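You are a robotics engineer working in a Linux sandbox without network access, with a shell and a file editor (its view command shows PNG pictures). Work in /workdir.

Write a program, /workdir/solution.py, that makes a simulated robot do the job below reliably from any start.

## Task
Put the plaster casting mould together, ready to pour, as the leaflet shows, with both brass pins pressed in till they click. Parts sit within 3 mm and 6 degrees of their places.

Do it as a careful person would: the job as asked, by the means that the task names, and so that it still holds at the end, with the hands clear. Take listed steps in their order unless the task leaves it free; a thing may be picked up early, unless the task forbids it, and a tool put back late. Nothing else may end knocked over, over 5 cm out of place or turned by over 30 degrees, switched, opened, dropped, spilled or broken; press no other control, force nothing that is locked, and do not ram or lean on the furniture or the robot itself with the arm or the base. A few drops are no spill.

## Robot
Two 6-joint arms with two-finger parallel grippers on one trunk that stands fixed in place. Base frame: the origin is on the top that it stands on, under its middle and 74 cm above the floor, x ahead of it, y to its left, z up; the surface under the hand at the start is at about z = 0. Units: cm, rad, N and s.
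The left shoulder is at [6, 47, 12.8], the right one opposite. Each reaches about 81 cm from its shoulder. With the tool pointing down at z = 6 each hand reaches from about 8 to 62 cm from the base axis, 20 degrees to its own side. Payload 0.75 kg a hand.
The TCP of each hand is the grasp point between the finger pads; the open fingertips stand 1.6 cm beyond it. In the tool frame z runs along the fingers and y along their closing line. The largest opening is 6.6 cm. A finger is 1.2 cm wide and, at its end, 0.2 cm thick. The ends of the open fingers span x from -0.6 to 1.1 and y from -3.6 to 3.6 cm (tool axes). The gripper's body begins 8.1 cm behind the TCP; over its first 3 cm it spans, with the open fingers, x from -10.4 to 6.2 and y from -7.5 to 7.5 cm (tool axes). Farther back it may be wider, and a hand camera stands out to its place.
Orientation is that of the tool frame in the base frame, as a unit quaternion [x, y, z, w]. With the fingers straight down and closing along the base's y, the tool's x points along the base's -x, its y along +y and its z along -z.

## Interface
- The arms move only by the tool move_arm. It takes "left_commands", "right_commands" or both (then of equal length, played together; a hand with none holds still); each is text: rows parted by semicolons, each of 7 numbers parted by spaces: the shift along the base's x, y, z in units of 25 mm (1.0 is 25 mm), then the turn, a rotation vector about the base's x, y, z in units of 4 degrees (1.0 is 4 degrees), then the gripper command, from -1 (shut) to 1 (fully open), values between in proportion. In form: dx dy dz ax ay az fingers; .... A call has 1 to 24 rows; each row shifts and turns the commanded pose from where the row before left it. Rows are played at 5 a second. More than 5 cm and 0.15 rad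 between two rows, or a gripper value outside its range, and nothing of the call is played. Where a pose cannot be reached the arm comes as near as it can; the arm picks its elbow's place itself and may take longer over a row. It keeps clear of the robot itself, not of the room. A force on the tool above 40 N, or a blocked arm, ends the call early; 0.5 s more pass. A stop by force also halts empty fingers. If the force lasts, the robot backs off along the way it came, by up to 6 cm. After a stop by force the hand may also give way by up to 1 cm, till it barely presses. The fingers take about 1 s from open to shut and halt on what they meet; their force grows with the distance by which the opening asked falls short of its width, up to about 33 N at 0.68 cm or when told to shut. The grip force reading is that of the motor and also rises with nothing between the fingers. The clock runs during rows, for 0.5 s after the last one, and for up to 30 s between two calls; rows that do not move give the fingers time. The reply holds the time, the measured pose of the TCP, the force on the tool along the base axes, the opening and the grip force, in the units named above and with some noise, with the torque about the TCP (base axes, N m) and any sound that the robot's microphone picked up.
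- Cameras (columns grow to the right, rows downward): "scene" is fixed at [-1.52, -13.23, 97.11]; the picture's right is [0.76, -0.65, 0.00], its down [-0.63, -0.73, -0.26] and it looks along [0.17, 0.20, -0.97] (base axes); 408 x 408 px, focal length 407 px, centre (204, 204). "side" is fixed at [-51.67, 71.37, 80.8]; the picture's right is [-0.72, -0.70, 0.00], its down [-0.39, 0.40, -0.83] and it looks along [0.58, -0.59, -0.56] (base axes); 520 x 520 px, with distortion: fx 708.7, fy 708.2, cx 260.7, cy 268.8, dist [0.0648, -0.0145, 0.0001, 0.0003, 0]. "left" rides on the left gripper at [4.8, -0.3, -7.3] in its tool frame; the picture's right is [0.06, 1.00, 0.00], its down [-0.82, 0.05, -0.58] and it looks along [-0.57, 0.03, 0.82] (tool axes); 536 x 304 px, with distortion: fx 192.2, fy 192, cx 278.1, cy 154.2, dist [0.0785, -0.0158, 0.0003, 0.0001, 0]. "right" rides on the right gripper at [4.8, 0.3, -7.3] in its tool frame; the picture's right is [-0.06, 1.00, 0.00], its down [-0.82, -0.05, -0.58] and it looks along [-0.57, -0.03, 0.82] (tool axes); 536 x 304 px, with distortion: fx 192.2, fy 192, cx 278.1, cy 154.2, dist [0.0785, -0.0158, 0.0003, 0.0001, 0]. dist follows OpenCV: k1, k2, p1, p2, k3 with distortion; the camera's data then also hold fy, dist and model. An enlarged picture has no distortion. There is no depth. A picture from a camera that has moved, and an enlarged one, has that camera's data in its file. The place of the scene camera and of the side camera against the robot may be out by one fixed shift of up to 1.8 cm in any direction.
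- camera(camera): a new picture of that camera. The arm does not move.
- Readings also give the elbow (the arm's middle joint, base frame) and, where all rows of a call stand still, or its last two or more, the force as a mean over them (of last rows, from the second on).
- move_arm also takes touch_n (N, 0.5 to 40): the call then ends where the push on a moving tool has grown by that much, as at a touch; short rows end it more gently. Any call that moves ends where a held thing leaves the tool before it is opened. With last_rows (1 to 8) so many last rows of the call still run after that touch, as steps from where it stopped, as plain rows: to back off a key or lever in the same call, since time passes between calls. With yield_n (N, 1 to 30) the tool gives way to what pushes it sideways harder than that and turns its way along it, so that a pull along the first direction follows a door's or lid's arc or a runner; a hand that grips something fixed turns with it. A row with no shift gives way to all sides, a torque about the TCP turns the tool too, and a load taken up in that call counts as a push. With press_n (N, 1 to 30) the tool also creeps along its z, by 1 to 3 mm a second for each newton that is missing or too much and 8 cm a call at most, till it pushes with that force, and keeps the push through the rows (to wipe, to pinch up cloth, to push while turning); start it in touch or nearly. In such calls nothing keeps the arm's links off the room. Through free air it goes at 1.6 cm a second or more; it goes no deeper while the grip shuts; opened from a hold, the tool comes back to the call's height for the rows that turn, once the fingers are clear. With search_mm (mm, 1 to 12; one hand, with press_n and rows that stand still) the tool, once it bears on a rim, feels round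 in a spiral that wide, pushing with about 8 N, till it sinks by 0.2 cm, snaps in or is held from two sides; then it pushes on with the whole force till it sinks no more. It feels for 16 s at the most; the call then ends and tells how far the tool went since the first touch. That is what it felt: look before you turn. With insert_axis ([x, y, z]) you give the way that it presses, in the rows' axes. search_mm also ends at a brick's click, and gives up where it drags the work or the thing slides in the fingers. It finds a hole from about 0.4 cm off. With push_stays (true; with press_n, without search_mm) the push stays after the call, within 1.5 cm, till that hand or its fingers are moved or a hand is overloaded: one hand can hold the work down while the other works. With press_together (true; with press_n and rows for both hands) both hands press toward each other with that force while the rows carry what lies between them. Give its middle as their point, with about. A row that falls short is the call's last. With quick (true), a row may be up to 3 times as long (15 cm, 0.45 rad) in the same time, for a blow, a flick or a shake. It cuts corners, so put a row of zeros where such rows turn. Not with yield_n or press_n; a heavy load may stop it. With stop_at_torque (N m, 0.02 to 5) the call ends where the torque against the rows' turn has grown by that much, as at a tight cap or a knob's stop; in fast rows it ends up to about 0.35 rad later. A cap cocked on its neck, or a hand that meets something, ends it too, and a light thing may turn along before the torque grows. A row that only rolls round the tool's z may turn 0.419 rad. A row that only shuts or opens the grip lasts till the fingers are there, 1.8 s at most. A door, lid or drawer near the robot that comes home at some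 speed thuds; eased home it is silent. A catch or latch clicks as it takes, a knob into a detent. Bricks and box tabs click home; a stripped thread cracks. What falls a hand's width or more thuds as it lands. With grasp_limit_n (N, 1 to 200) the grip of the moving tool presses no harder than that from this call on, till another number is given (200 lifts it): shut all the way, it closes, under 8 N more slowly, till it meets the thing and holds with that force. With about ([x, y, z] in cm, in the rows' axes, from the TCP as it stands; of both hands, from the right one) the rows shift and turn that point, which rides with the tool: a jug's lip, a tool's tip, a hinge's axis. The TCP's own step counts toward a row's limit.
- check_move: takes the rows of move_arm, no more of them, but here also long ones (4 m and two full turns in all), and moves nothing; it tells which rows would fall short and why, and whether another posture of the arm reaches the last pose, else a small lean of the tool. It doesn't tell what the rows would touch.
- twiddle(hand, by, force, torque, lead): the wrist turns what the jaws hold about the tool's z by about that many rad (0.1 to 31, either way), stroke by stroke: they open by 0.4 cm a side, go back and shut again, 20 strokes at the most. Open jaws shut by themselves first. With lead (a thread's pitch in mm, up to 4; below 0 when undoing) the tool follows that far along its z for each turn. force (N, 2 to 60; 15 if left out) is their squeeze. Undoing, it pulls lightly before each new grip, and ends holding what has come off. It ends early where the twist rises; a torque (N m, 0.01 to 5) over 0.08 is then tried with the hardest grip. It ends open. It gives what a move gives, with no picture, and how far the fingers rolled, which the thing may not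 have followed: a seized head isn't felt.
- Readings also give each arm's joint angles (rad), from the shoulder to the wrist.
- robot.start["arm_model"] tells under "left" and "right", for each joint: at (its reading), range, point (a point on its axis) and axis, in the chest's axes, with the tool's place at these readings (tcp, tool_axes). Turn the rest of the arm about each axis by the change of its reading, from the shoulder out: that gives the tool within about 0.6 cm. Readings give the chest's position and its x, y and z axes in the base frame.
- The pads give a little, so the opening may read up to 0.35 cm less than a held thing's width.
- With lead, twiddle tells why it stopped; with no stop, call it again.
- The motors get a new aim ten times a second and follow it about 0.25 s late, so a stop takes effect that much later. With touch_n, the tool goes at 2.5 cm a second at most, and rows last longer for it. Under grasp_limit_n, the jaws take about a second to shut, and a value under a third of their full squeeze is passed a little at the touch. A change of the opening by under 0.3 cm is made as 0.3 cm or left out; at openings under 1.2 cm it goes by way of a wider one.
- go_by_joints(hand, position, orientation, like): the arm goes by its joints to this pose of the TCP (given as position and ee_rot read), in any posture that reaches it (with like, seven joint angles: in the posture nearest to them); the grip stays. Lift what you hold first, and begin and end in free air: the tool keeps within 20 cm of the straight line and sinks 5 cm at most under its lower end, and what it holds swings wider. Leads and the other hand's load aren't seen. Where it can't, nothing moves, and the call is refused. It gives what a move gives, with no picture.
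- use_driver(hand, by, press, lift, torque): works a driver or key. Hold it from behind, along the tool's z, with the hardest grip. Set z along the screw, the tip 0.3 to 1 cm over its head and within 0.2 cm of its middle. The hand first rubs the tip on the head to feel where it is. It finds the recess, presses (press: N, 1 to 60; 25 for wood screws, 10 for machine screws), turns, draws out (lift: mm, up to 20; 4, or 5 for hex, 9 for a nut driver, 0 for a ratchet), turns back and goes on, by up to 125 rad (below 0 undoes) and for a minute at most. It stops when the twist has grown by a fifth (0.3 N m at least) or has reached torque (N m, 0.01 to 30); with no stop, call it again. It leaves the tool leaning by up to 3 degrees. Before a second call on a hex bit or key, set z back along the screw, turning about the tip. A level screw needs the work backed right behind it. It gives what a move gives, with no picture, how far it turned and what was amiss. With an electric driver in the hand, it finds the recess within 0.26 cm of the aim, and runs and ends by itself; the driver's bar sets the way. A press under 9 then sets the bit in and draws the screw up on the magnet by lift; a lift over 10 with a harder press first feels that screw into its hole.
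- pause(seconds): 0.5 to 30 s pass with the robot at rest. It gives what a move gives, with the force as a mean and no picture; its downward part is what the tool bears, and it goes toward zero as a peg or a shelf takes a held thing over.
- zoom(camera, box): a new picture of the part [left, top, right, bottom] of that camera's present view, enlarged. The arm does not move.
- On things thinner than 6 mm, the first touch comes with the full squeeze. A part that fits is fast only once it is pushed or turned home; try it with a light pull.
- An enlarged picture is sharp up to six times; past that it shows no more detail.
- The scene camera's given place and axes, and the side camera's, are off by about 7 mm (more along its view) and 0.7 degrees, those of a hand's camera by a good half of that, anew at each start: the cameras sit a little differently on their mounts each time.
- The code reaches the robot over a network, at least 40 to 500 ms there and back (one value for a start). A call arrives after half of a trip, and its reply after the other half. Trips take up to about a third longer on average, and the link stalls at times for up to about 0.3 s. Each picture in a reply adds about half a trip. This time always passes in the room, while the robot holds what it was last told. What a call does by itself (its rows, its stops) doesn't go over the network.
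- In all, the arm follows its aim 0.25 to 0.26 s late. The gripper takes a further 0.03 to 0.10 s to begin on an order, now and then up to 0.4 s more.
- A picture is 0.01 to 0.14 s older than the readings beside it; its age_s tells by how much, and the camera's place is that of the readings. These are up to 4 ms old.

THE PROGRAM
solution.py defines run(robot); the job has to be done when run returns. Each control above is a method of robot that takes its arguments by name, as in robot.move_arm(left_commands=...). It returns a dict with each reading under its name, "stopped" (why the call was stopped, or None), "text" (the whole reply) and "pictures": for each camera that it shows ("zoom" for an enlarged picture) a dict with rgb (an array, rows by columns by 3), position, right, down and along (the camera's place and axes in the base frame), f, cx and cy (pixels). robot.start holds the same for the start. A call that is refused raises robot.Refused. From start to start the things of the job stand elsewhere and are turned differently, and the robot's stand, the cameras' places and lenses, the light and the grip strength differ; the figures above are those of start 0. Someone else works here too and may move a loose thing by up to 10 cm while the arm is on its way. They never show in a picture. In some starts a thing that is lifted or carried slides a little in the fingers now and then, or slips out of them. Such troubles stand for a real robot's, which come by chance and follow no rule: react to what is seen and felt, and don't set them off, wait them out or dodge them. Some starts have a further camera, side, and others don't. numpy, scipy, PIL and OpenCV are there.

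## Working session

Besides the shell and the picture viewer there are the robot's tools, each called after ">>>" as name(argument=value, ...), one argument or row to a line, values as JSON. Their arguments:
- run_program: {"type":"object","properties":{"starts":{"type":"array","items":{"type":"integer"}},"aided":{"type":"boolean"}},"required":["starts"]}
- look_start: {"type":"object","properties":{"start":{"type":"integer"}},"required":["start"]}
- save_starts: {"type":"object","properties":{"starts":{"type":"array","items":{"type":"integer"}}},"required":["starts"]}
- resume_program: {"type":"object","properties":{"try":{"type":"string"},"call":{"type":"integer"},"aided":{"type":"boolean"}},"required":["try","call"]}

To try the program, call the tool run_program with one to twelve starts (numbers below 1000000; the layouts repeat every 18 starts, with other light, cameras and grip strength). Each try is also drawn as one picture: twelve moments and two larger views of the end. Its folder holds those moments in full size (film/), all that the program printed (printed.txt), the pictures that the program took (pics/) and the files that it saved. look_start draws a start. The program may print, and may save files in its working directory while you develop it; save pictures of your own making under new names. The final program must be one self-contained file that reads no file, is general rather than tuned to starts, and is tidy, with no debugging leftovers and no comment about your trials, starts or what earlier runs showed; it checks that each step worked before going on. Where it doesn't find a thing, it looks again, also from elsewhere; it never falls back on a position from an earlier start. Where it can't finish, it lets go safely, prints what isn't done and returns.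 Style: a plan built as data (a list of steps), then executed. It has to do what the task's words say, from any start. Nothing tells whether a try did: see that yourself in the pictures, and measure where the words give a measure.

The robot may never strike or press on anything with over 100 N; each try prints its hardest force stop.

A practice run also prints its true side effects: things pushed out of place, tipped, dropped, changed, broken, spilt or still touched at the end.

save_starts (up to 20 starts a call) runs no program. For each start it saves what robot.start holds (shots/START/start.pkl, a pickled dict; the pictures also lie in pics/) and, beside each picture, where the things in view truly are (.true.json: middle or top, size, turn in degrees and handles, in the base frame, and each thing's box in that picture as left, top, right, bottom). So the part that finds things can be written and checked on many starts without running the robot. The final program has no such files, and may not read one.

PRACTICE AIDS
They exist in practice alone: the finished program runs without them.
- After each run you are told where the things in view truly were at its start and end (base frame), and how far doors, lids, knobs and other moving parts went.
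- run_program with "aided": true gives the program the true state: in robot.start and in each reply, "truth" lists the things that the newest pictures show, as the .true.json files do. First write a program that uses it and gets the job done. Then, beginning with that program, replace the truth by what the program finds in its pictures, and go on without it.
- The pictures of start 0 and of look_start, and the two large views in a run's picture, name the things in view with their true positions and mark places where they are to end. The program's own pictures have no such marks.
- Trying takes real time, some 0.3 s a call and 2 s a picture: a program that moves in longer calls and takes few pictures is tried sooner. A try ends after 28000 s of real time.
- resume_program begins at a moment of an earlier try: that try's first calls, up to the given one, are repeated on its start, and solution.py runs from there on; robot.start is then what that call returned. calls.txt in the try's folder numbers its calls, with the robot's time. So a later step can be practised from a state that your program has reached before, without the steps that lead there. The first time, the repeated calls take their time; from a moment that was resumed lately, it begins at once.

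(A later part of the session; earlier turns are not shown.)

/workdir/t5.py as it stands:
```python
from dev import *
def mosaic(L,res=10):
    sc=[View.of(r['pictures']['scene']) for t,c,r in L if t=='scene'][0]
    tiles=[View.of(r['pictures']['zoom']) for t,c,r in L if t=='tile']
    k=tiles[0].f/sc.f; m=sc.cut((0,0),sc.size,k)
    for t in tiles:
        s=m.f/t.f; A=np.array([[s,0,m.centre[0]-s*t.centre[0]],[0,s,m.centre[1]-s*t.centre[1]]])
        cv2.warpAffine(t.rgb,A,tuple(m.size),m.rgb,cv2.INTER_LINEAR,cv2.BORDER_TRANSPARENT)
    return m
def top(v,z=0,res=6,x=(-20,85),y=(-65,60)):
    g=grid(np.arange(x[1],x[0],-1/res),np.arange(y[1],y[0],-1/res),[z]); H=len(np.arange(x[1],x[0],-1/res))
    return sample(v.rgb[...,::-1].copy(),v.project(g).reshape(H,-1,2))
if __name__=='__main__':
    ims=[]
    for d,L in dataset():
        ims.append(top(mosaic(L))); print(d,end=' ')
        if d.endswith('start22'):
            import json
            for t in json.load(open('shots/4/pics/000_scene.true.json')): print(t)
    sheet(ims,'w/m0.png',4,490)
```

```bash
cd /workdir; cat src/40_arm.py
```

```text
# ------------------------------------------------------------------ what is known of where things are

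class Trouble(Exception):
    """Something did not go as meant."""


def carry_twist(pose):
    """The matrix that takes a twist in a frame's own axes to one about the origin."""
    rot = pose[:3, :3]
    return np.block([[rot, np.cross(pose[:3, 3], rot.T).T], [np.zeros((3, 3)), rot]])


class Belief:
    """One Kalman filter over the errors of all cameras, joints and things, six to a node."""

    def __init__(self):
        self.nodes, self.covariance = [], np.zeros((0, 0))

    def add(self, node, covariance):
        node.belief, node.slot = self, slice(6 * len(self.nodes), 6 * len(self.nodes) + 6)
        self.nodes.append(node)
        self.covariance = np.pad(self.covariance, (0, 6))
        self.covariance[node.slot, node.slot] = covariance
        return node

    def slopes(self, node, about, seen_from=None):
        """How the errors twist a node about a point, relative to another node or to the room."""
        slopes = np.zeros((6, len(self.covariance)))
        for sign, link in ((1, node), (-1, seen_from)):
            while link is not None:
                slopes[:, link.slot] += sign * link.twists()
                link = link.parent
        return carry_twist(shift(-np.asarray(about))) @ slopes

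    def doubt(self, slopes):
        return slopes @ self.covariance @ slopes.T

    def absorb(self, slopes, before, mean, after):
        """Take in that a quantity, with covariance `before`, has turned out as `mean` with covariance `after`."""
        gain = self.covariance @ slopes.T @ np.linalg.inv(before)
        self.covariance -= gain @ (before - after) @ gain.T
        self.covariance = (self.covariance + self.covariance.T) / 2
        for node in self.nodes:
            node.correct(gain[node.slot] @ mean)

    def measure(self, slopes, values, noise):
        noise = np.diag(np.broadcast_to(noise, len(values)) ** 2.0)
        self.absorb(slopes, self.doubt(slopes) + noise, values, np.zeros_like(noise))


class Node:
    """A frame whose pose is estimated, in the room or riding on a parent."""

    def __init__(self, local, parent=None):
        self.local, self.parent = local, parent

    @property
    def pose(self):
        return self.local if self.parent is None else self.parent.pose @ self.local

    def twists(self):
        return carry_twist(self.pose)

    def correct(self, error):
        self.local = self.local @ twisted(error, np.zeros(3))

    def loosen(self, covariance, at):
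        """Allow that it has moved by a twist about the origin of frame `at`, in that frame's axes."""
        into = carry_twist(inverse(self.pose) @ at)
        self.belief.covariance[self.slot, self.slot] += into @ covariance @ into.T

    def ride_on(self, parent):
        pose, change = self.pose, np.eye(len(self.belief.covariance))
        change[self.slot] = carry_twist(inverse(pose)) @ self.belief.slopes(self, np.zeros(3), parent)
        self.belief.covariance = change @ self.belief.covariance @ change.T
        self.parent, self.local = parent, pose if parent is None else inverse(parent.pose) @ pose


# ------------------------------------------------------------------ the arms

JOINT_AXES = (2, 1, 1, 2, 1, 2)
JOINT_STEPS = np.array([(0, 0, 0), (0, 0, 0), (5.955, 0, 30), (0, 0, 20), (0, 0, 10), (0, 0, 20)])
JOINT_RANGE = np.array([(-1.05, 1.32), (-1.2, 1.15), (0.5, 2.95), (-2.95, 2.95), (0.28, 2.12), (-2.97, 2.97)])
PARKED = np.array([-0.45, 0.0, 1.45, 0.0, 1.69, -0.45])


class Arm:
    """An arm with soft joints. `q` is what its motors read, `aim` what they are told, `offsets` their errors."""
    parent = None

    def __init__(self, robot, name):
        self.robot, self.name = robot, name
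        side = 1 if name == "right" else -1
        self.signs = np.array([side, 1, 1, side, 1, side])
        self.shoulder = np.array([6, -47 * side, 12.8])
        self.offsets, self.play, self.slack = np.zeros(6), np.full(6, 0.004), np.zeros(6)
        self.jaws, self.held, self.clicked = 1.0, None, False
        self.read(robot.start)
        self.aim = self.q

    def frames(self, q):
        """The frame after each joint; the last one is the tool's."""
        angles = q * self.signs
        frames, pose = [], shift(self.shoulder)
        for k, axis in enumerate(JOINT_AXES):
            step = np.tile(shift(JOINT_STEPS[k]), angles.shape[:-1] + (1, 1))
            a, b = (axis + 1) % 3, (axis + 2) % 3
            step[..., a, a] = step[..., b, b] = np.cos(angles[..., k])
            step[..., b, a] = np.sin(angles[..., k])
            step[..., a, b] = -step[..., b, a]
            pose = pose @ step
            frames.append(pose)
        return frames

    def solve(self, poses):
        """The joint angles that put the tool at poses."""
        wrist = poses[..., :3, 3] - 20 * poses[..., :3, 2] - self.shoulder
        upper, crook = np.hypot(5.955, 30), np.arctan2(5.955, 30)
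        bend = np.arccos(np.clip((np.sum(wrist ** 2, -1) - upper ** 2 - 900) / (60 * upper), -1, 1))
        lean = (np.arctan2(np.hypot(wrist[..., 0], wrist[..., 1]), wrist[..., 2])
                - np.arctan2(30 * np.sin(bend), upper + 30 * np.cos(bend)))
        q = np.zeros(poses.shape[:-2] + (6,))
        q[..., 0] = np.arctan2(wrist[..., 1], wrist[..., 0]) * self.signs[0]
        q[..., 1], q[..., 2] = lean - crook, bend + crook
        rot = inverse(self.frames(q)[2]) @ poses
        q[..., 3] = np.arctan2(rot[..., 1, 2], rot[..., 0, 2]) * self.signs[3]
        q[..., 4] = np.arccos(np.clip(rot[..., 2, 2], -1, 1))
        q[..., 5] = np.arctan2(rot[..., 2, 1], -rot[..., 2, 0]) * self.signs[5]
        return q

    def readings_at(self, poses):
        return self.solve(poses) - self.offsets

    def pose_at(self, q):
        return self.frames(q + self.offsets)[5]

    @property
    def pose(self):
        return self.pose_at(self.q)

    def twists(self):
        frames = self.frames(self.q + self.offsets)
        return np.array([carry_twist(f)[:, 3 + axis] for f, axis in zip(frames, JOINT_AXES)]).T * self.signs

    def correct(self, error):
        self.offsets = self.offsets + error

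    def loosen(self, angles):
        self.belief.covariance[self.slot, self.slot] += np.diag(np.broadcast_to(angles, 6) ** 2)

    def fingers(self, shapes):
        return [(shape, self.pose @ shift(0, side * self.width / 2, 0)) for shape, side in zip(shapes, SIDES)]

    def read(self, reply):
        pose = self.frames(np.delete(reply[f"{self.name}_joint angles"], 2))[5]
        pose[:3, 3] = reply[f"{self.name}_position"]
        self.q, self.width = self.solve(pose), reply[f"{self.name}_gripper_width"]
        self.lift_force = reply.get(f"{self.name}_mean force", reply[f"{self.name}_ft_force"])[2]
        self.clicked |= "click" in reply["text"]

    def send(self, aims, rest=2, **options):
        """Play a row for each of the joint aims, then some that stand still."""
        aims = np.array([self.aim, *aims])
        aims = np.vstack([aims, np.tile(aims[-1], (rest, 1))])
        self.loosen(np.sqrt(np.abs(np.diff(aims, axis=0)).sum()) * np.array([4, 4, 4, 8, 8, 8]) * 1e-4)
        while len(aims) > 1:
            poses = self.frames(aims[:25])[5]
            rows = np.c_[np.diff(poses[:, :3, 3], axis=0) / 2.5, rotvec_of(poses[1:] @ inverse(poses[:-1])) / (4 * DEG)]
            text = ";".join(" ".join(f"{value:.5f}" for value in (*row, self.jaws)) for row in rows)
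            reply = self.robot.move_arm(**{f"{self.name}_commands": text}, **options)
            self.read(reply)
            for step in np.diff(aims[:25], axis=0):
                self.slack = np.clip(self.slack + step / self.play, -1, 1)
            self.aim, aims = aims[len(rows)], aims[24:]
            if reply["stopped"] or np.abs(self.aim - self.q).max() > 0.25:
                self.aim, self.slack = self.q, np.zeros(6)
                raise Trouble(f"the {self.name} arm was stopped: {reply['stopped'] or 'it fell short'}")

    def paced(self, corners, pace):
        """Joint angles, one set a row, along straight legs between corners, starting and ending gently."""
        fine = np.vstack([np.linspace(a, b, 20) for a, b in zip(corners[:-1], corners[1:])])
        poses = self.frames(fine)[5]
        lengths = np.max([np.linalg.norm(np.diff(poses[:, :3, 3], axis=0), axis=1) / 3.2,
                          np.linalg.norm(rotvec_of(poses[1:] @ inverse(poses[:-1])), axis=1) / 0.1,
                          np.abs(np.diff(fine, axis=0)).max(1) / 0.12], axis=0)
        covered = np.r_[0, np.cumsum(lengths)] / pace
        rows = np.arange(int(covered[-1]) + 1 + 2 * (covered[-1] > 1))
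        shares = np.cumsum(np.minimum(np.minimum(rows + 1, len(rows) - rows), 3))
        return np.array([np.interp(shares / shares[-1] * covered[-1], covered, joint) for joint in fine.T]).T

    def follow(self, corners, pace=1.0, since=None):
        """Pass through joint readings, taking up each joint's play where it turns back.

        What the joints lack of `since`, their present readings unless given, is made up on the way.
        """
        anchor = self.q if since is None else since
        lag, slack, aims = self.aim - anchor, self.slack, []
        for q in self.paced([anchor, *corners], pace):
            going = np.abs(q - anchor) > 0.0007
            wanted = np.where(going, np.sign(q - anchor), slack)
            lag, slack, anchor = lag + (wanted - slack) * self.play, wanted, np.where(going, q, anchor)
            aims.append(q + lag)
        self.send(aims)
        self.slack = slack

    def glide(self, pose, pace=0.5):
        """Move the tool along a straight line."""
        start = self.pose
        shares = np.linspace(0, 1, 2 + int(gap(start, pose)[0]))[1:]
        corners = self.readings_at(np.array([blend(start, pose, share) for share in shares]))
        if np.abs(np.diff([self.q, *corners], axis=0)).max() > 0.5 or posture_room(corners).min() < -0.04:
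            raise Trouble(f"the {self.name} arm cannot go straight there")
        self.follow(corners, pace)

    def settle(self, pose, within=0.05, point=TIP, tries=7):
        """Bring the tool to a pose, until a point that rides on it is close to its place."""
        for _ in range(tries):
            miss = np.linalg.norm(moved(pose, point) - moved(self.pose, point))
            if miss < within and gap(pose, self.pose)[1] < 0.01 + within / 10:
                return
            self.glide(pose)

    def set_jaws(self, opening, **options):
        jaws = 2 * opening / WIDEST - 1
        if abs(jaws - self.jaws) > 0.01:
            self.jaws = jaws
            self.send([], rest=4, **options)

    def take_over(self):
        """Rise, with a known aim from here on."""
        self.aim = self.solve(shift(0, 0, 3) @ self.pose)
        pose = self.frames(self.aim)[5]
        self.read(self.robot.go_by_joints(hand=self.name, position=pose[:3, 3].tolist(),
                                          orientation=Rotation.from_matrix(pose[:3, :3]).as_quat().tolist()))

    def feel_play(self):
        """Rock all joints to and fro to learn how far each trails its aim."""
        lags, middle = [], self.aim
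        for way in (1, -1, 1):
            self.send(self.paced([self.aim, middle + 0.04 * way], 0.4))
            lags.append(self.aim - self.q)
        self.play = np.clip(0.9 * (lags[0] + lags[2] - 2 * lags[1]) / 4, 0.0005, 0.02)


def posture_room(q):
    """How far each posture is from the nearest end of a joint's working range."""
    return np.minimum(q - JOINT_RANGE[:, 0], JOINT_RANGE[:, 1] - q).min(-1)
```

```bash
cd /workdir; cat src/50_world.py; cat dev.py sub.py t11.py p2.sh
```

```text
# ------------------------------------------------------------------ the lie of the table

CELL = 0.25
MAP_X, MAP_Y = np.arange(-20, 95, CELL), np.arange(-80, 80, CELL)
MAP_POINTS = grid(MAP_X, MAP_Y).reshape(len(MAP_X), len(MAP_Y), 2)
WORK_AREA = np.array([(-4, -56), (78, 50)])
POLE = Shape([lathe([(4.5, 0), (4.5, 9)], sides=16),
              np.vstack([ring(2.6, 9, sides=12), ring(3.2, 70, (-14, 0), sides=12)])], step=5)
PEDESTAL = Shape([lathe([(10.5, 0), (10.5, 2.2)], sides=16), lathe([(6.5, 0), (6.5, 17)], sides=16)], step=5)
LEAFLET_STAND = Shape([[(x, y, z) for x in (-21, 21) for y, z in ((-9.65, 0), (-9.65, 0.5), (5.4, 26.5), (9.7, 0))]],
                      step=5)
CLOTH_TINT = ((-2.0, -0.15), (-1.0, 0.4))


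def map_cells(points):
    return tuple(np.clip(np.rint((points[..., k] - axis[0]) / CELL).astype(int), 0, len(axis) - 1)
                 for k, axis in enumerate((MAP_X, MAP_Y)))


def raise_heights(heights, shape, pose):
    for solid, planes in zip(shape.solids, shape.planes):
        rows, cols = map_cells(moved(pose, solid))
        part = np.s_[rows.min():rows.max() + 1, cols.min():cols.max() + 1]
        planes = planes @ inverse(pose)
        rise = np.where(np.abs(planes[:, 2]) < 1e-6, 1e-6, planes[:, 2])
        levels = (0.03 * (1 - rise ** 2) - planes[:, 3] - MAP_POINTS[part] @ planes[:, :2].T) / rise
        top, bottom = levels[..., rise > 0].min(-1), levels[..., rise < 0].max(-1)
        heights[part] = np.maximum(heights[part], np.where(top >= bottom, top, 0))


class Terrain:
    """A height map that tells how much room there is round points."""
    REACHES = np.array([-1, 0, 1, 2, 3, 4, 6, 8, 12, 16, 22, 30])

    def __init__(self, heights):
        self.heights = heights
        kernels = [cv2.getStructuringElement(form, (3, 3)) for form in (cv2.MORPH_CROSS, cv2.MORPH_RECT)]
        grown = itertools.accumulate(range(self.REACHES[-1]), lambda h, k: cv2.dilate(h, kernels[k % 2]),
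                                     initial=heights)
        layers = [layer for k, layer in enumerate(grown) if k in self.REACHES]
        self.layers = np.stack([cv2.erode(heights, kernels[0])] + layers, -1)
        self.least = np.r_[-np.inf, (self.REACHES[:-1] + 0.5) * CELL].astype(np.float32)

    def room(self, points):
        above = points[..., 2:].astype(np.float32) - self.layers[map_cells(points)]
        return np.maximum(above, self.least).min(-1)


# ------------------------------------------------------------------ the things on it, and the cameras

PARTS = {PIN: 2, HALF: 2, CLAMP: 2, COLLAR: 1, FUNNEL: 1}
GOOD_MATCH = 0.42


class Thing(Node):
    def __init__(self, kind, pose):
        super().__init__(pose)
        self.kind, self.step = kind, None

    @property
    def middle(self):
        return moved(self.pose, self.kind.shape.centre)

    @property
    def item(self):
        return self.kind.shape, self.pose

    def may_have_moved(self, shifts, turns):
        self.loosen(spread(shifts, turns), shift(self.middle))


class Camera(Node):
    def __init__(self, robot, name, arm=None):
        picture = robot.start["pictures"][name]
        self.robot, self.name, self.white = robot, name, None
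        self.size, self.lens = np.array(picture["rgb"].shape[1::-1]), View.of(picture)
        self.mount = inverse(arm.pose) @ self.lens.pose if arm else self.lens.pose
        super().__init__(self.mount, arm)

    def current(self, view):
        view.pose, view.white = self.pose, self.white
        return view

    def picture(self):
        view = View.of(self.robot.camera(camera=self.name)["pictures"][self.name])
        if self.parent:
            self.parent.q = self.parent.solve(view.pose @ inverse(self.mount))
        return self.current(view)

    def close_up(self, point, reach):
        """A picture that shows at least `reach` round a point, enlarged unless the camera rides on a hand."""
        if self.parent:
            return self.picture()
        lens = self.current(self.lens)
        half = np.clip(reach * lens.pixels_per_cm(point), self.size[0] / 12, self.size.min() / 2 - 1)
        middle = np.clip(lens.project(point) + (self.size - lens.size) / 2, half + 0.5, self.size - half - 0.5)
        reply = self.robot.zoom(camera=self.name, box=np.r_[middle - half, middle + half].tolist())
        return self.current(View.of(reply["pictures"]["zoom"]))

    def mosaic(self):
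        """The whole work area in one sharp picture."""
        view = self.picture()
        detail = view.pixels_per_cm(np.r_[WORK_AREA.mean(0), 0])
        whole, side = view.cut((0, 0), view.size, 8.5 / detail), self.size[0] * detail / 8.5
        area = view.project(np.insert(grid(*np.linspace(*WORK_AREA, 20).T), 2, 0, axis=1))
        area = area[view.contains(area)]
        counts = np.ceil(np.ptp(area, axis=0) / side).astype(int)
        for pixel in grid(*map(np.linspace, area.min(0) + side / 2, area.max(0) - side / 2, counts)):
            if np.any(np.abs(area - pixel).max(1) < side / 2):
                spot = view.on_level(pixel, 0)
                whole.paste(self.close_up(spot, 0.52 * side / view.pixels_per_cm(spot)))
        return whole


class World:
    def __init__(self, robot):
        self.belief, self.things = Belief(), []
        self.cloth = np.zeros(MAP_POINTS.shape[:2], np.float32)
        self.arms = [self.belief.add(Arm(robot, name), spread(0.012, 0.04)) for name in ("right", "left")]
        self.fixed = [self.belief.add(Camera(robot, name), spread(1.3, 0.012))
                      for name in ("scene", "side") if name in robot.start["pictures"]]
        for arm in self.arms:
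            arm.camera = self.belief.add(Camera(robot, arm.name, arm), spread((0.25, 0.25, 0.5), 0.005))

    def all_of(self, kind):
        return [thing for thing in self.things if thing.kind is kind]

    @property
    def foot(self):
        return self.all_of(FOOT)[0]

    def fixtures(self):
        return [(POLE, np.eye(4))] + [(PEDESTAL, shift(arm.shoulder * (1, 1, 0))) for arm in self.arms]

    def heights(self, without=(), cloth=True):
        heights = self.cloth * np.float32(cloth)
        for thing in self.things:
            if thing not in without and thing.parent not in self.arms:
                raise_heights(heights, LEAFLET_STAND if thing.kind is LEAFLET else thing.kind.shape, thing.pose)
            if thing.kind is BOARD:
                for *middle, radius, depth in ((-7, 9.5, 0.9, 1.4), (-1, 9.5, 0.9, 1.4), (8.5, 8.5, 1.3, 1.8)):
                    heights[np.linalg.norm(MAP_POINTS - moved(thing.pose, (*middle, 0))[:2], axis=2) < radius] = depth
        for item in self.fixtures():
            raise_heights(heights, *item)
        return heights

    def terrain(self, without=()):
        return Terrain(self.heights(without))

    def screens(self, camera, without=()):
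        """All that may stand in a camera's way."""
        screens = [(*thing.item, 0.0 if thing.kind in (BOARD, FOOT) else 0.04)
                   for thing in self.things if thing not in without]
        for arm in self.arms:
            frames = arm.frames(arm.q + arm.offsets)
            screens += [(*item, 0.06) for item in arm.fingers(FINGERS) if arm not in without]
            if arm is not camera.parent:
                screens += [(PALM, frames[5], 0.3), (LINK, frames[1], 0.3), (LINK, frames[2], 0.3)]
        return screens + [(POLE, np.eye(4), 0.0)]

    # -------------------------------------------------------------- following things that are known

    def align(self, camera, view, node, items, screens, detail):
        """Lay items that ride on a node over a picture. Gives the motion, and what to tell the belief."""
        view = camera.current(view)
        corners = np.vstack([moved(pose, shape.corners) for shape, pose in items])
        edges = expected_edges(view, items, screens)
        if edges.weights.sum() < 25:
            return None, None
        about = edges.points.mean(0)
        slopes = self.belief.slopes(node, about, camera)
        doubt = self.belief.doubt(slopes) + spread(0.025, 0.003)
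        across = np.c_[view.pose[:3, :2].T, np.zeros((2, 3))]
        sideways = across @ doubt @ across.T
        wander, start = 3 * np.sqrt(np.linalg.eigvalsh(sideways)[-1]), np.zeros(6)
        if wander * view.pixels_per_cm(about) > 10 and wander * detail > 3:
            patch, inside = view.patch(about, wander + 1.3 * np.linalg.norm(edges.points - about, axis=1).max(), detail)
            reach = int(wander * detail)
            score = slide_edges(heading_maps(patch) * inside, expected_edges(patch, items, screens), reach)
            shifts = grid(*[np.arange(-reach, reach + 1) / detail] * 2)[:, ::-1]
            pulls = shifts @ np.linalg.inv(sideways)
            start = doubt @ across.T @ pulls[np.argmax(score.ravel() - 0.01 * np.sum(pulls * shifts, 1))]
        pixels, border = view.project(corners), wander * view.pixels_per_cm(about) + 30
        part = view.cut(pixels.min(0) - border, pixels.max(0) + border, min(1, 20 / view.pixels_per_cm(about)))
        slope = pixel_slopes(part, expected_edges(part, items, screens), about)
        reach = 3 * np.sqrt(np.mean(np.sum(slope @ doubt * slope, 1))) + 3
        twist, after = fit([part], items, doubt, about, screens, start, min(reach, 8 if start.any() else 12))
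        return twisted(twist, about), (slopes, doubt, twist, after)

    def observe(self, camera, view, thing):
        """Correct the belief by a picture of a thing. Tells whether it is there, or None if it is out of sight."""
        screens = self.screens(camera, [thing])
        motion, news = self.align(camera, view, thing, [thing.item], screens, thing.kind.detail)
        if motion is None:
            return None
        score, seen = quality(view, thing.kind, motion @ thing.pose, screens)
        _, doubt, twist, _ = news
        if score < GOOD_MATCH or twist @ np.linalg.solve(doubt, twist) > 40:
            return None if seen < 0.3 else False
        self.belief.absorb(*news)
        if thing.kind is FOOT and seen > 0.5:
            on, _ = tint_spots(camera.current(view), *thing.item, screens)
            camera.white = np.median(sample(view.rgb, on[None])[0], axis=0).astype(np.float32)
        return True

    def observe_fingers(self, arm, view):
        blades, screens = arm.fingers(BLADES), []
        motion, news = self.align(arm.camera, view, arm, blades, screens, 8.0)
        if agreement(view, [(shape, motion @ pose) for shape, pose in blades])[0] > 0.6:
            self.belief.absorb(*news)

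    def look(self, things, cameras):
        """Look at things with cameras. Tells for each whether it is where it is thought to be (None: unseen)."""
        verdicts = [[] for _ in things]
        for camera in cameras:
            points = np.vstack([moved(thing.pose, thing.kind.shape.inner) for thing in things])
            shown = in_sight(camera.current(camera.lens), points, self.screens(camera, things))
            if shown.mean() < 0.05:
                continue
            middle = (points.min(0) + points.max(0)) / 2
            view = camera.close_up(middle, np.linalg.norm(points - middle, axis=1).max() + 2)
            for thing, verdict in zip(things, verdicts):
                verdict.append(self.observe(camera, view, thing))
        return [True if True in verdict else False if False in verdict else None for verdict in verdicts]

    def rest(self, thing):
        """Use that a thing rests on what is under it, and flat where it can."""
        kind, ground = thing.kind, self.heights([thing], cloth=False)
        down = -thing.pose[2, :3]
        outward = unit(down * (1, 1, 0))
        downs = np.array([twin[:3, :3] @ unit(rest) for rest, _ in kind.rests for twin in kind.twins])
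        if kind.is_round:
            downs = downs[:, :1] * outward + downs * Z
        tilt = swing(thing.pose[:3, :3] @ downs[np.argmax(downs @ down)], -Z)
        skin = np.vstack([kind.shape.corners, kind.shape.points])
        points = moved(turn(tilt, thing.middle) @ thing.pose, skin)
        levels = ground[map_cells(points[points[:, 2] < points[:, 2].min() + 0.15])]
        flat = np.ptp(levels) < 0.1 and np.linalg.norm(tilt) < (0.2 if kind.shape.radius < 3 else 0.08)
        if flat or not kind.grasps:
            height = levels.max() - points[:, 2].min()
            self.belief.measure(self.belief.slopes(thing, thing.middle)[2:5], np.r_[height, tilt[:2]],
                                (0.02, *[0.03 / kind.shape.radius] * 2))
        else:
            points = moved(thing.pose, skin)
            gaps = points[:, 2] - cv2.erode(ground, np.ones((3, 3)))[map_cells(points)]
            self.belief.measure(self.belief.slopes(thing, points[gaps.argmin()])[2:3], -gaps.min(keepdims=True), 0.3)

    # -------------------------------------------------------------- finding things

    def is_free(self, kind, pose):
        """Whether a thing could be there without being in one that is known."""
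        points = moved(pose, kind.shape.inner)
        return all(np.mean(thing.kind.shape.distance(moved(inverse(thing.pose), points)) < 0) < 0.3
                   for thing in self.things if thing.kind in PARTS)

    def candidates(self, camera, view, kind, rests):
        """Places in a picture where a thing of some kind may be, best first."""
        view, found, screens = camera.current(view), [], self.screens(camera, self.all_of(BOARD) + self.all_of(FOOT))
        spacing = view.f * (0.12 if kind in (HALF, LEAFLET) else 0.2)
        spots = view.on_level(grid(*[np.arange(spacing / 3, n + spacing / 2, spacing) for n in view.size]), 0.8)
        for spot in spots:
            reach = 0.55 * spacing / view.pixels_per_cm(spot)
            near = np.all(np.abs(spot[:2] - np.clip(spot[:2], *WORK_AREA)) < reach)
            if near and (camera.parent is None or np.linalg.norm(spot - view.eye) < 45):
                found += seek(view, kind, spot, reach, rests)
        kept = []
        for _, pose in sorted(found, key=lambda entry: -entry[0]):
            middle = moved(pose, kind.shape.centre)
            apart = all(np.linalg.norm(middle - other) > 0.7 * kind.shape.radius for other in kept)
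            if apart and np.all(middle[:2] == np.clip(middle[:2], *WORK_AREA)) and self.is_free(kind, pose) \
                    and in_sight(view, moved(pose, kind.shape.inner), screens).mean() > 0.25:
                kept.append(middle)
                yield pose

    def adopt(self, kind, pose, cameras, views):
        thing = self.belief.add(Thing(kind, pose), np.zeros((6, 6)))
        thing.may_have_moved(1.0, (kind.tilt / 2, kind.tilt / 2, 0.05))
        self.things.append(thing)
        for camera, view in zip(cameras, views):
            self.observe(camera, view, thing)
        self.rest(thing)
        return thing

    def find(self, camera, view, kind, count, rests):
        """Add things of a kind that a picture shows, until `count` of them are known."""
        missing = count - len(self.all_of(kind))
        if missing <= 0:
            return
        cameras, judged = [camera] + [other for other in self.fixed if other is not camera], []
        for pose in itertools.islice(self.candidates(camera, view, kind, rests), missing + 2):
            middle = moved(pose, kind.shape.centre)
            views = [view if other.parent else other.close_up(middle, 1.5 * kind.shape.radius) for other in cameras]
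            screens = self.screens(camera, self.all_of(BOARD) + self.all_of(FOOT))
            score, pose = identify(views, kind, middle * (1, 1, 0) + 0.8 * Z, 1 + 0.2 * kind.shape.radius, rests, screens)
            judged.append((score, pose, views))
            if sum(entry[0] > 0.72 for entry in judged) >= missing:
                break
        for score, pose, views in sorted(judged, key=lambda entry: -entry[0]):
            if score > 0.5 and len(self.all_of(kind)) < count and self.is_free(kind, pose):
                self.adopt(kind, pose, cameras, views)

    def map_cloth(self, camera, view):
        """Take each big patch of cloth colour for a heap."""
        points = np.insert(MAP_POINTS, 2, 1.5, axis=2)
        cloth = sample(camera.current(view).likeness(CLOTH_TINT), view.project(points)) > 0.5
        for thing in self.all_of(CLAMP) + self.all_of(LEAFLET):
            cloth[cloth] = ~thing.kind.shape.hides(moved(inverse(thing.pose), view.eye),
                                                   moved(inverse(thing.pose), points[cloth] * (1, 1, 0.1)), grow=0.5)
        cloth = cv2.morphologyEx(cloth.astype(np.uint8), cv2.MORPH_OPEN, np.ones((3, 3)))
        cloth = cv2.morphologyEx(cloth, cv2.MORPH_CLOSE, cv2.getStructuringElement(cv2.MORPH_ELLIPSE, (17, 17)))
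        _, labels, stats, _ = cv2.connectedComponentsWithStats(cloth)
        cloth[stats[labels, cv2.CC_STAT_AREA] * CELL ** 2 < 25] = 0
        self.cloth = np.minimum(2 * CELL * cv2.distanceTransform(cloth, cv2.DIST_L2, 3), 12)
import glob,pickle,sys,os
for _f in sorted(glob.glob('/workdir/src/*.py')): exec(compile(open(_f).read(),_f,'exec'))
np.set_printoptions(precision=2,suppress=True,linewidth=200)
def draw(view,items,screens=(),col=(0,255,0),im=None,k=1):
    if im is None:
        im=np.ascontiguousarray(view.rgb[...,::-1]); im=np.clip(im*(150/np.percentile(im,90)),0,255).astype(np.uint8)
        if k!=1: im=cv2.resize(im,None,fx=k,fy=k,interpolation=cv2.INTER_CUBIC)
    if items:
        e=expected_edges(view,items,screens)
        for p in (e.pixels+.5)*k-.5: cv2.circle(im,(int(p[0]*16),int(p[1]*16)),10,col,-1,cv2.LINE_AA,4)
    return im
def sheet(ims,path,cols=4,size=400):
    out=[]
    for im in ims:
        s=size/max(im.shape[:2]); im=cv2.resize(im,None,fx=s,fy=s,interpolation=cv2.INTER_AREA if s<1 else cv2.INTER_CUBIC); out.append(im)
    h=max(i.shape[0] for i in out); w=max(i.shape[1] for i in out)
    S=np.zeros((h*((len(out)+cols-1)//cols),w*cols,3),np.uint8)
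    for k,im in enumerate(out): S[k//cols*h:k//cols*h+im.shape[0],k%cols*w:k%cols*w+im.shape[1]]=im
    cv2.imwrite(path,S)
def dataset():
    for d in sorted(glob.glob('/workdir/runs/00[78]_*')): yield d,pickle.load(open(d+'/log.pkl','rb'))
def align2d(view,items,cm=3.0,res=10):
    c=moved(items[0][1],items[0][0].centre); s=res/view.pixels_per_cm(c); v=view.cut((0,0),view.size,s); r=int(cm*res)
    maps=np.pad(heading_maps(v),((0,0),(r,r),(r,r))); e=expected_edges(v,items); e.pixels=e.pixels+r
    sc=slide(maps,e,r); i,j=np.unravel_index(sc.argmax(),sc.shape)
    return shift(view.pose[:3,:2]@np.array([j-r,i-r])/res),sc.max()
def sub(f,a,b,n=1):
    f='/workdir/'+f if '/' in f or f.endswith('.py') else [x for x in __import__('glob').glob('/workdir/src/*.py') if f in x][0]
    s=open(f).read(); assert a in s,(f,a); open(f,'w').write(s.replace(a,b) if n==0 else s.replace(a,b,n))
def between(f,a,b,new):
    f=[x for x in __import__('glob').glob('/workdir/src/*.py') if f in x][0]
    s=open(f).read(); i=s.index(a); j=s.index(b,i) if b else len(s); open(f,'w').write(s[:i]+new+s[j:])
from dev import *
from t10 import truth,NAMES
from t5 import mosaic
import time,kin
class Mock:
    def __init__(s,n,L):
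        s.L=L; s.start=dict([r for t,c,r in L if t=='park'][-1]); s.start['pictures']=dict(pickle.load(open(f'shots/{n%18}/start.pkl','rb'))['pictures']); s.start['pictures'].pop('side',None)
        for t,c,r in L:
            if t in('scene','side'): s.start['pictures'][t]=r['pictures'][t]
        if NOSIDE: s.start['pictures'].pop('side',None)
        s.m=mosaic(L)
    def camera(s,camera): return {'pictures':s.start['pictures']}
    def zoom(s,camera,box):
        p=s.start['pictures'][camera]; W=p['rgb'].shape[1]; k=W/(box[2]-box[0]); o=View.of(p)
        v=View(np.zeros((W,W,3),np.uint8),o.pose,o.f*k,(np.array([p['cx'],p['cy']])-box[:2])*k-.5); v.paste(o)
        if camera=='scene': v.paste(s.m)
        for t,c,r in s.L:
            if isinstance(t,tuple) and t[0]==camera and k>3.2: v.paste(View.of(r['pictures']['zoom']))
        return {'pictures':{'zoom':dict(rgb=v.rgb,position=p['position'],right=p['right'],down=p['down'],along=p['along'],f=v.f,cx=v.centre[0]+.5,cy=v.centre[1]+.5)}}
NOSIDE='noside' in sys.argv
import dev
_id=dev.identify
def ident(views,kind,*a):
    r=_id(views,kind,*a); LOG.append(f'{kind.name[:2]}{r[0]*100:.0f}'); return r
dev.identify=ident
def report(w,n):
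    T=truth(n); out=[]
    for name,kind in NAMES.items():
        for t in T:
            if t['name']!=name: continue
            off={BOARD:(0,0,1.9),LEAFLET:(0,0,13.3)}.get(kind,kind.shape.centre)
            c=[(np.linalg.norm(moved(x.pose,off)-t['centre']),x) for x in w.all_of(kind)]
            if not c: out.append(f'{kind.name}:MISSING'); continue
            e,x=min(c,key=lambda a:a[0]); tl=np.degrees(np.arccos(x.pose[2,2]))
            if kind is PIN: tl=min(tl,180-tl); tt=min(t['tilt'],180-t['tilt'])
            else: tt=t['tilt']
            if e>1.5 or abs(tl-tt)>6: out.append(f"{kind.name}:{e:.1f}cm tilt {tl:.0f}/{t['tilt']}")
    return out
if __name__=='__main__':
 ims=[]
 for d,L in dataset():
    n=int(d.split('start')[1])
    if len([a for a in sys.argv[1:] if a.isdigit()]) and str(n) not in sys.argv: continue
    LOG=[]; t0=time.time(); w=World(Mock(n,L)); cam=w.fixed[0]; m=cam.mosaic()
    for kind,c in {BOARD:1,FOOT:1,LEAFLET:1,FUNNEL:1,HALF:2,COLLAR:1,CLAMP:2,PIN:2}.items():
        w.find(cam,m,kind,c,kind.rests[:1] if kind in(HALF,COLLAR) else kind.rests)
    w.map_cloth(cam,m)
    print(n,len(w.fixed),f'{time.time()-t0:.0f}s',' '.join(LOG),report(w,n),flush=True)
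    H=w.heights(); ims.append(cv2.applyColorMap(np.uint8(np.clip(H[::-1,::-1]**.5*60,0,255)),cv2.COLORMAP_TURBO))
 sheet(ims,'w/m0.png',3,640)
(OMP_NUM_THREADS=1 OPENBLAS_NUM_THREADS=1 python3 "$@" 25 12 13 17 18 19 > w/a.txt 2>&1 & OMP_NUM_THREADS=1 OPENBLAS_NUM_THREADS=1 python3 "$@" 22 24 27 28 29 34 > w/b.txt 2>&1; wait); cat w/a.txt w/b.txt
```

View /workdir/start0/pics/000_side.png

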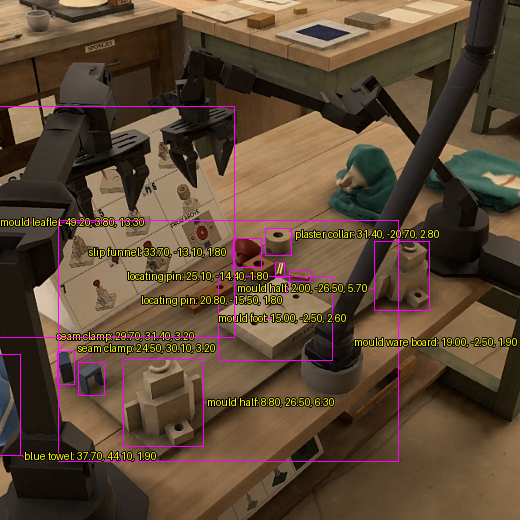

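```bash
cd /workdir; ls w | head -80; ls runs; cat t10.py | head -40; python3 - <<'E'
import json
for n in range(18):
    T=json.load(open(f'shots/{n}/pics/000_scene.true.json'))['things']
    if n==0: 
        for t in T: print(t)
E
```

```text
a.txt
b.txt
cal.pkl
leaf.png
m0.png
m1.png
m2.png
part.png
002_start7
004_start3
005_start3
006_start17
006_start18
006_start19
006_start24
006_start25
006_start28
007_start25
008_start12
008_start13
008_start17
008_start18
008_start19
008_start22
008_start24
008_start27
008_start28
008_start29
008_start34
009_start7
010_start7
011_start1
011_start2
012_start2
from dev import *
from t5 import mosaic
import json,time
def truth(n): return json.load(open(f'/workdir/shots/{n%18}/pics/000_scene.true.json'))['things']
NAMES={'mould foot':FOOT,'mould ware board':BOARD,'mould leaflet':LEAFLET,'mould half':HALF,'plaster collar':COLLAR,'slip funnel':FUNNEL,'seam clamp':CLAMP,'locating pin':PIN}
if __name__=='__main__':
 for d,L in dataset():
    n=int(d.split('start')[1]); m=mosaic(L); m=View(m.rgb,m.pose,m.f,m.centre); T=truth(n); print(n,end=': ')
    spots=np.array([(x,y,0.6) for x,y in grid(np.arange(5,80,22),np.arange(-44,50,22))]); spots=spots[m.contains(m.project(spots),-100)]
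    for name,kind in NAMES.items():
        t0=time.time(); C=sorted([c for s in spots for c in seek(m,kind,s,11.5,kind.rests[:1] if kind in(HALF,COLLAR) else kind.rests)],key=lambda c:-c[0])
        out=[];kept=[]
        for sc,P in C:
            c=moved(P,kind.shape.centre)
            if any(np.linalg.norm(c-k)<kind.shape.radius for k in kept): continue
            kept.append(c); e=min(np.linalg.norm(c[:2]-t['centre'][:2]) for t in T if t['name']==name)
            out.append(f"{sc*100:.0f}{'*' if e<3.5 else ''}")
            if len(kept)==(2 if kind in(FOOT,BOARD,LEAFLET) else 4): break
        if kind is FOOT: m.white=np.median(sample(m.rgb,m.project(moved(C[0][1],kind.shape.inner))[None])[0],0).astype(np.float32)
        print(kind.name,' '.join(out),f'({time.time()-t0:.0f}s)',end=' | ')
    print()
{'name': 'mould foot', 'centre': [15.0, -2.5, 2.6], 'size': [15.6, 13.2, 2.8], 'yaw': -90.0, 'tilt': 0, 'foot_top_z': [1.2, 4.0], 'box': [187, 181, 272, 266]}
{'name': 'mould half', 'centre': [2.0, -26.5, 5.7], 'size': [7.0, 12.3, 10.2], 'yaw': 174.0, 'tilt': 10, 'foot_top_z': [-0.1, 11.4], 'box': [242, 305, 289, 358]}
{'name': 'seam clamp', 'centre': [24.5, 30.1, 3.2], 'size': [3.1, 1.8, 4.0], 'yaw': 95.0, 'tilt': 0, 'foot_top_z': [1.2, 5.2], 'box': [166, 95, 180, 114]}
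{'name': 'mould half', 'centre': [8.8, 26.5, 6.3], 'size': [7.0, 12.3, 10.2], 'yaw': 166.0, 'tilt': 0, 'foot_top_z': [1.2, 11.4], 'box': [119, 121, 158, 171]}
{'name': 'seam clamp', 'centre': [29.7, 31.4, 3.2], 'size': [3.1, 1.8, 4.0], 'yaw': -23.0, 'tilt': 0, 'foot_top_z': [1.2, 5.2], 'box': [179, 81, 192, 98]}
{'name': 'plaster collar', 'centre': [31.4, -20.7, 2.8], 'size': [5.4, 5.4, 3.2], 'yaw': 38.0, 'tilt': 0, 'foot_top_z': [1.2, 4.4], 'box': [318, 223, 345, 248]}
{'name': 'slip funnel', 'centre': [33.7, -13.1, 1.8], 'size': [5.6, 5.3, 4.8], 'yaw': 148.0, 'tilt': 63, 'foot_top_z': [-2.4, 6.0], 'box': [304, 197, 329, 221]}
{'name': 'locating pin', 'centre': [20.8, -15.5, 1.8], 'size': [1.2, 1.2, 4.0], 'yaw': 113.0, 'tilt': 90, 'foot_top_z': [1.0, 2.5], 'box': [278, 240, 289, 257]}
{'name': 'locating pin', 'centre': [25.1, -14.4, 1.8], 'size': [1.2, 1.2, 4.0], 'yaw': -145.0, 'tilt': 90, 'foot_top_z': [1.0, 2.5], 'box': [284, 229, 302, 238]}
{'name': 'mould leaflet', 'centre': [49.2, 3.8, 13.3], 'size': [42.0, 19.3, 26.5], 'yaw': -85.0, 'tilt': 0, 'foot_top_z': [0.0, 26.5], 'box': [227, 0, 408, 203]}
{'name': 'mould ware board', 'centre': [19.0, -2.5, 1.9], 'size': [68.0, 26.0, 3.8], 'yaw': -90.0, 'tilt': 0, 'foot_top_z': [0.0, 3.8], 'box': [115, 89, 361, 362]}
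{'name': 'blue towel', 'centre': [37.7, 44.1, 1.9], 'corners': [[26.1, 51.4, 0.5], [27.3, 41.0, 1.1], [48.4, 37.6, 0.2], [44.5, 52.5, 1.2]], 'top_z': 5.9, 'own_corners': [[43.4, 52.3, 0.1], [48.4, 37.6, 0.2], [38.8, 36.6, 2.9], [26.3, 48.1, 0.1]], 'lies_open': 0.25, 'box': [129, 17, 209, 75]}
```

```bash
cd /workdir; df -h . | tail -1; cat ex3.py | head -50; ls runs/012_start2 runs/012_start2/pics | head -30; python3 - <<'E'
import json,collections
c=collections.Counter()
for n in range(18):
    T=json.load(open(f'shots/{n}/pics/000_scene.true.json'))['things']
    for t in T: c[t['name']]+=1
    print(n,' '.join(f"{t['name'].split()[-1][:4]}({t['centre'][0]:.0f},{t['centre'][1]:.0f}{','+str(t['tilt']) if t.get('tilt') else ''})" for t in sorted(T,key=lambda t:t['name'].split()[-1]) if t['name'].split()[-1] not in('board','leaflet')))
print(c)
E
```

```text
/dev/vda        252G  1.9G   80G   3% /
def run(robot):
    e=Ex(robot)
    try:
        for h in SG:
            q0=ik(h,e.cmd[h]); q1=np.array([-0.45,0.0,1.45,0,1.69,-0.45])
            n=int(np.abs(q1-q0).max()/0.08)+1
            e.rows(h,[fk(h,q0+(q1-q0)*k/n) for k in range(1,n+1)],'park')
        p=e.shot('scene','scene'); things=robot.start['truth']
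        b=[t for t in things if t['name']=='mould ware board'][0]
        R=rz(np.radians(b['yaw']))
        X=np.array([[x,y,z] for x in(-44,44) for y in(-22,21) for z in (0,6)])@R.T+[*b['centre'][:2],0]
        uv=proj(p,X); lo=np.maximum(uv.min(0),0); hi=np.minimum(uv.max(0),408)
        dist=np.linalg.norm(p['position']-b['centre']); side=int(408*0.1*p['f']/dist)
        n=np.ceil((hi-lo)/side).astype(int)
        for y in np.linspace(lo[1],hi[1]-side,n[1]):
            for x in np.linspace(lo[0],hi[0]-side,n[0]):
                x,y=max(int(x),0),max(int(y),0); e.shot('scene','tile',[x,y,x+side,y+side])
        for cam in ('scene','side'):
            if cam not in robot.start['pictures']: continue
            if cam=='side': p=e.shot('side','side')
            W=p['rgb'].shape[1]
            for t in things:
                if t['name'] in ('mould foot','mould half','seam clamp','plaster collar','slip funnel','locating pin'):
                    u=proj(p,t['centre']); d=np.linalg.norm(p['position']-t['centre'])
                    s=max(W/6,(np.linalg.norm(t['size'])+3)*p['f']/d)/2
                    if u.min()<0 or u.max()>W: continue
                    u=np.clip(u,s,W-s)
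                    e.shot(cam,(cam,t),[u[0]-s,u[1]-s,u[0]+s,u[1]+s])
    finally: e.save()
runs/012_start2:
calls.txt
film
film.png
log.pkl
pics
printed.txt
solution.py

runs/012_start2/pics:
000_left.json
000_left.png
000_right.json
000_right.png
000_scene.json
000_scene.png
000_side.json
000_side.png
0 clam(24,30) clam(30,31) coll(31,-21) foot(15,-2) funn(34,-13,63) half(2,-26,10) half(9,26) pin(21,-16,90) pin(25,-14,90) towe(38,44)
1 clam(3,24,90) clam(24,22) coll(26,-19) foot(15,-2) funn(29,-26) half(3,-26,15) half(5,16,10) pin(25,3,90) pin(31,-18,90) t-sh(32,-52) towe(38,44)
2 clam(29,29) clam(20,27) coll(31,-26) foot(15,-2) funn(18,-22) half(5,-23,10) half(4,22,9) pin(29,-14,90) pin(26,-6,90) towe(38,44)
3 clam(30,34) clam(28,25) coll(34,-4,19) foot(15,-2) funn(29,-26) half(10,-27) half(15,26) pin(13,-13,90) pin(16,-16,90) t-sh(32,-52) towe(38,44)
4 clam(7,26) clam(32,34,90) coll(30,-20) foot(16,-11) funn(28,-11) half(14,-25) half(17,26) pin(19,4,90) pin(8,0,90) towe(38,44)
5 clam(22,15) clam(9,14) coll(28,-27) foot(17,-12) funn(32,-15) half(15,-25) half(18,27) pin(18,-0,90) pin(25,-4,90) t-sh(32,-52) towe(38,44)
6 clam(42,-26) clam(40,-47,90) coll(46,10) foot(56,-8) funn(39,-14) half(61,8) half(61,-33) pin(35,-14,90) pin(44,16,90) t-sh(55,67) t-sh(54,66) t-sh(38,42) towe(32,-54)
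7 clam(53,-23) clam(40,-44,90) coll(53,8) foot(56,-6) funn(41,9) half(69,12,11) half(64,-30) pin(47,-12,90) pin(42,-13) t-sh(38,42) towe(32,-54)
8 clam(21,15) clam(27,33) coll(21,-24) foot(15,-2) funn(29,-6) half(6,-18) half(7,26) pin(20,-14,90) pin(25,0,90) towe(38,44)
9 clam(41,-38) clam(60,-40) coll(68,5,19) foot(57,-7) funn(51,12) half(65,17) half(46,-29) pin(41,15,90) pin(39,-4,90) t-sh(55,67) t-sh(54,66) t-sh(38,42) towe(32,-54)
10 clam(4,27,108) clam(30,28) coll(32,-26) foot(15,-2) funn(19,-25) half(2,-21,12) half(16,14) pin(32,-18,90) pin(31,-12,90) towe(38,44)
11 clam(32,23) clam(2,25,90) coll(34,-24,19) foot(15,-2) funn(35,-12,63) half(21,-24) half(17,28) pin(7,-12,90) pin(33,-1,90) towe(38,44)
12 clam(30,20) clam(13,34,90) coll(27,-22) foot(17,2) funn(18,-16) half(14,-26) half(19,19) pin(28,-15,90) pin(4,-12,90) towe(38,44)
13 clam(30,23) clam(4,12,90) coll(11,-16) foot(16,-2) funn(34,-10,81) half(15,-25) half(16,24) pin(23,-14,90) pin(16,-17,90) towe(38,44)
14 clam(44,-39) clam(41,-29) coll(43,16) foot(56,-8) funn(51,12) half(62,15) half(53,-26) pin(41,-4,90) pin(39,-7,90) t-sh(38,42) towe(32,-54)
15 clam(50,-27) clam(55,-31) coll(62,4) foot(56,-9) funn(45,7) half(58,17) half(60,-41) pin(51,2,90) pin(46,-12,90) t-sh(55,67) t-sh(54,66) t-sh(38,42) towe(32,-54)
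16 clam(12,13) clam(23,34) coll(30,-22) foot(15,-2) funn(15,-15) half(12,-27) half(8,26) pin(20,-15,90) pin(21,-25,90) towe(38,44)
17 clam(28,35,90) clam(20,13) coll(32,-25) foot(15,-2) funn(33,-7,81) half(18,-26) half(2,24,11) pin(32,-15,127) pin(20,-19,90) towe(38,44)
Counter({'mould half': 36, 'seam clamp': 36, 'locating pin': 36, 'mould foot': 18, 'plaster collar': 18, 'slip funnel': 18, 'mould leaflet': 18, 'mould ware board': 18, 'blue towel': 18, 'teal t-shirt': 8, 'folded teal t-shirt': 6})
```

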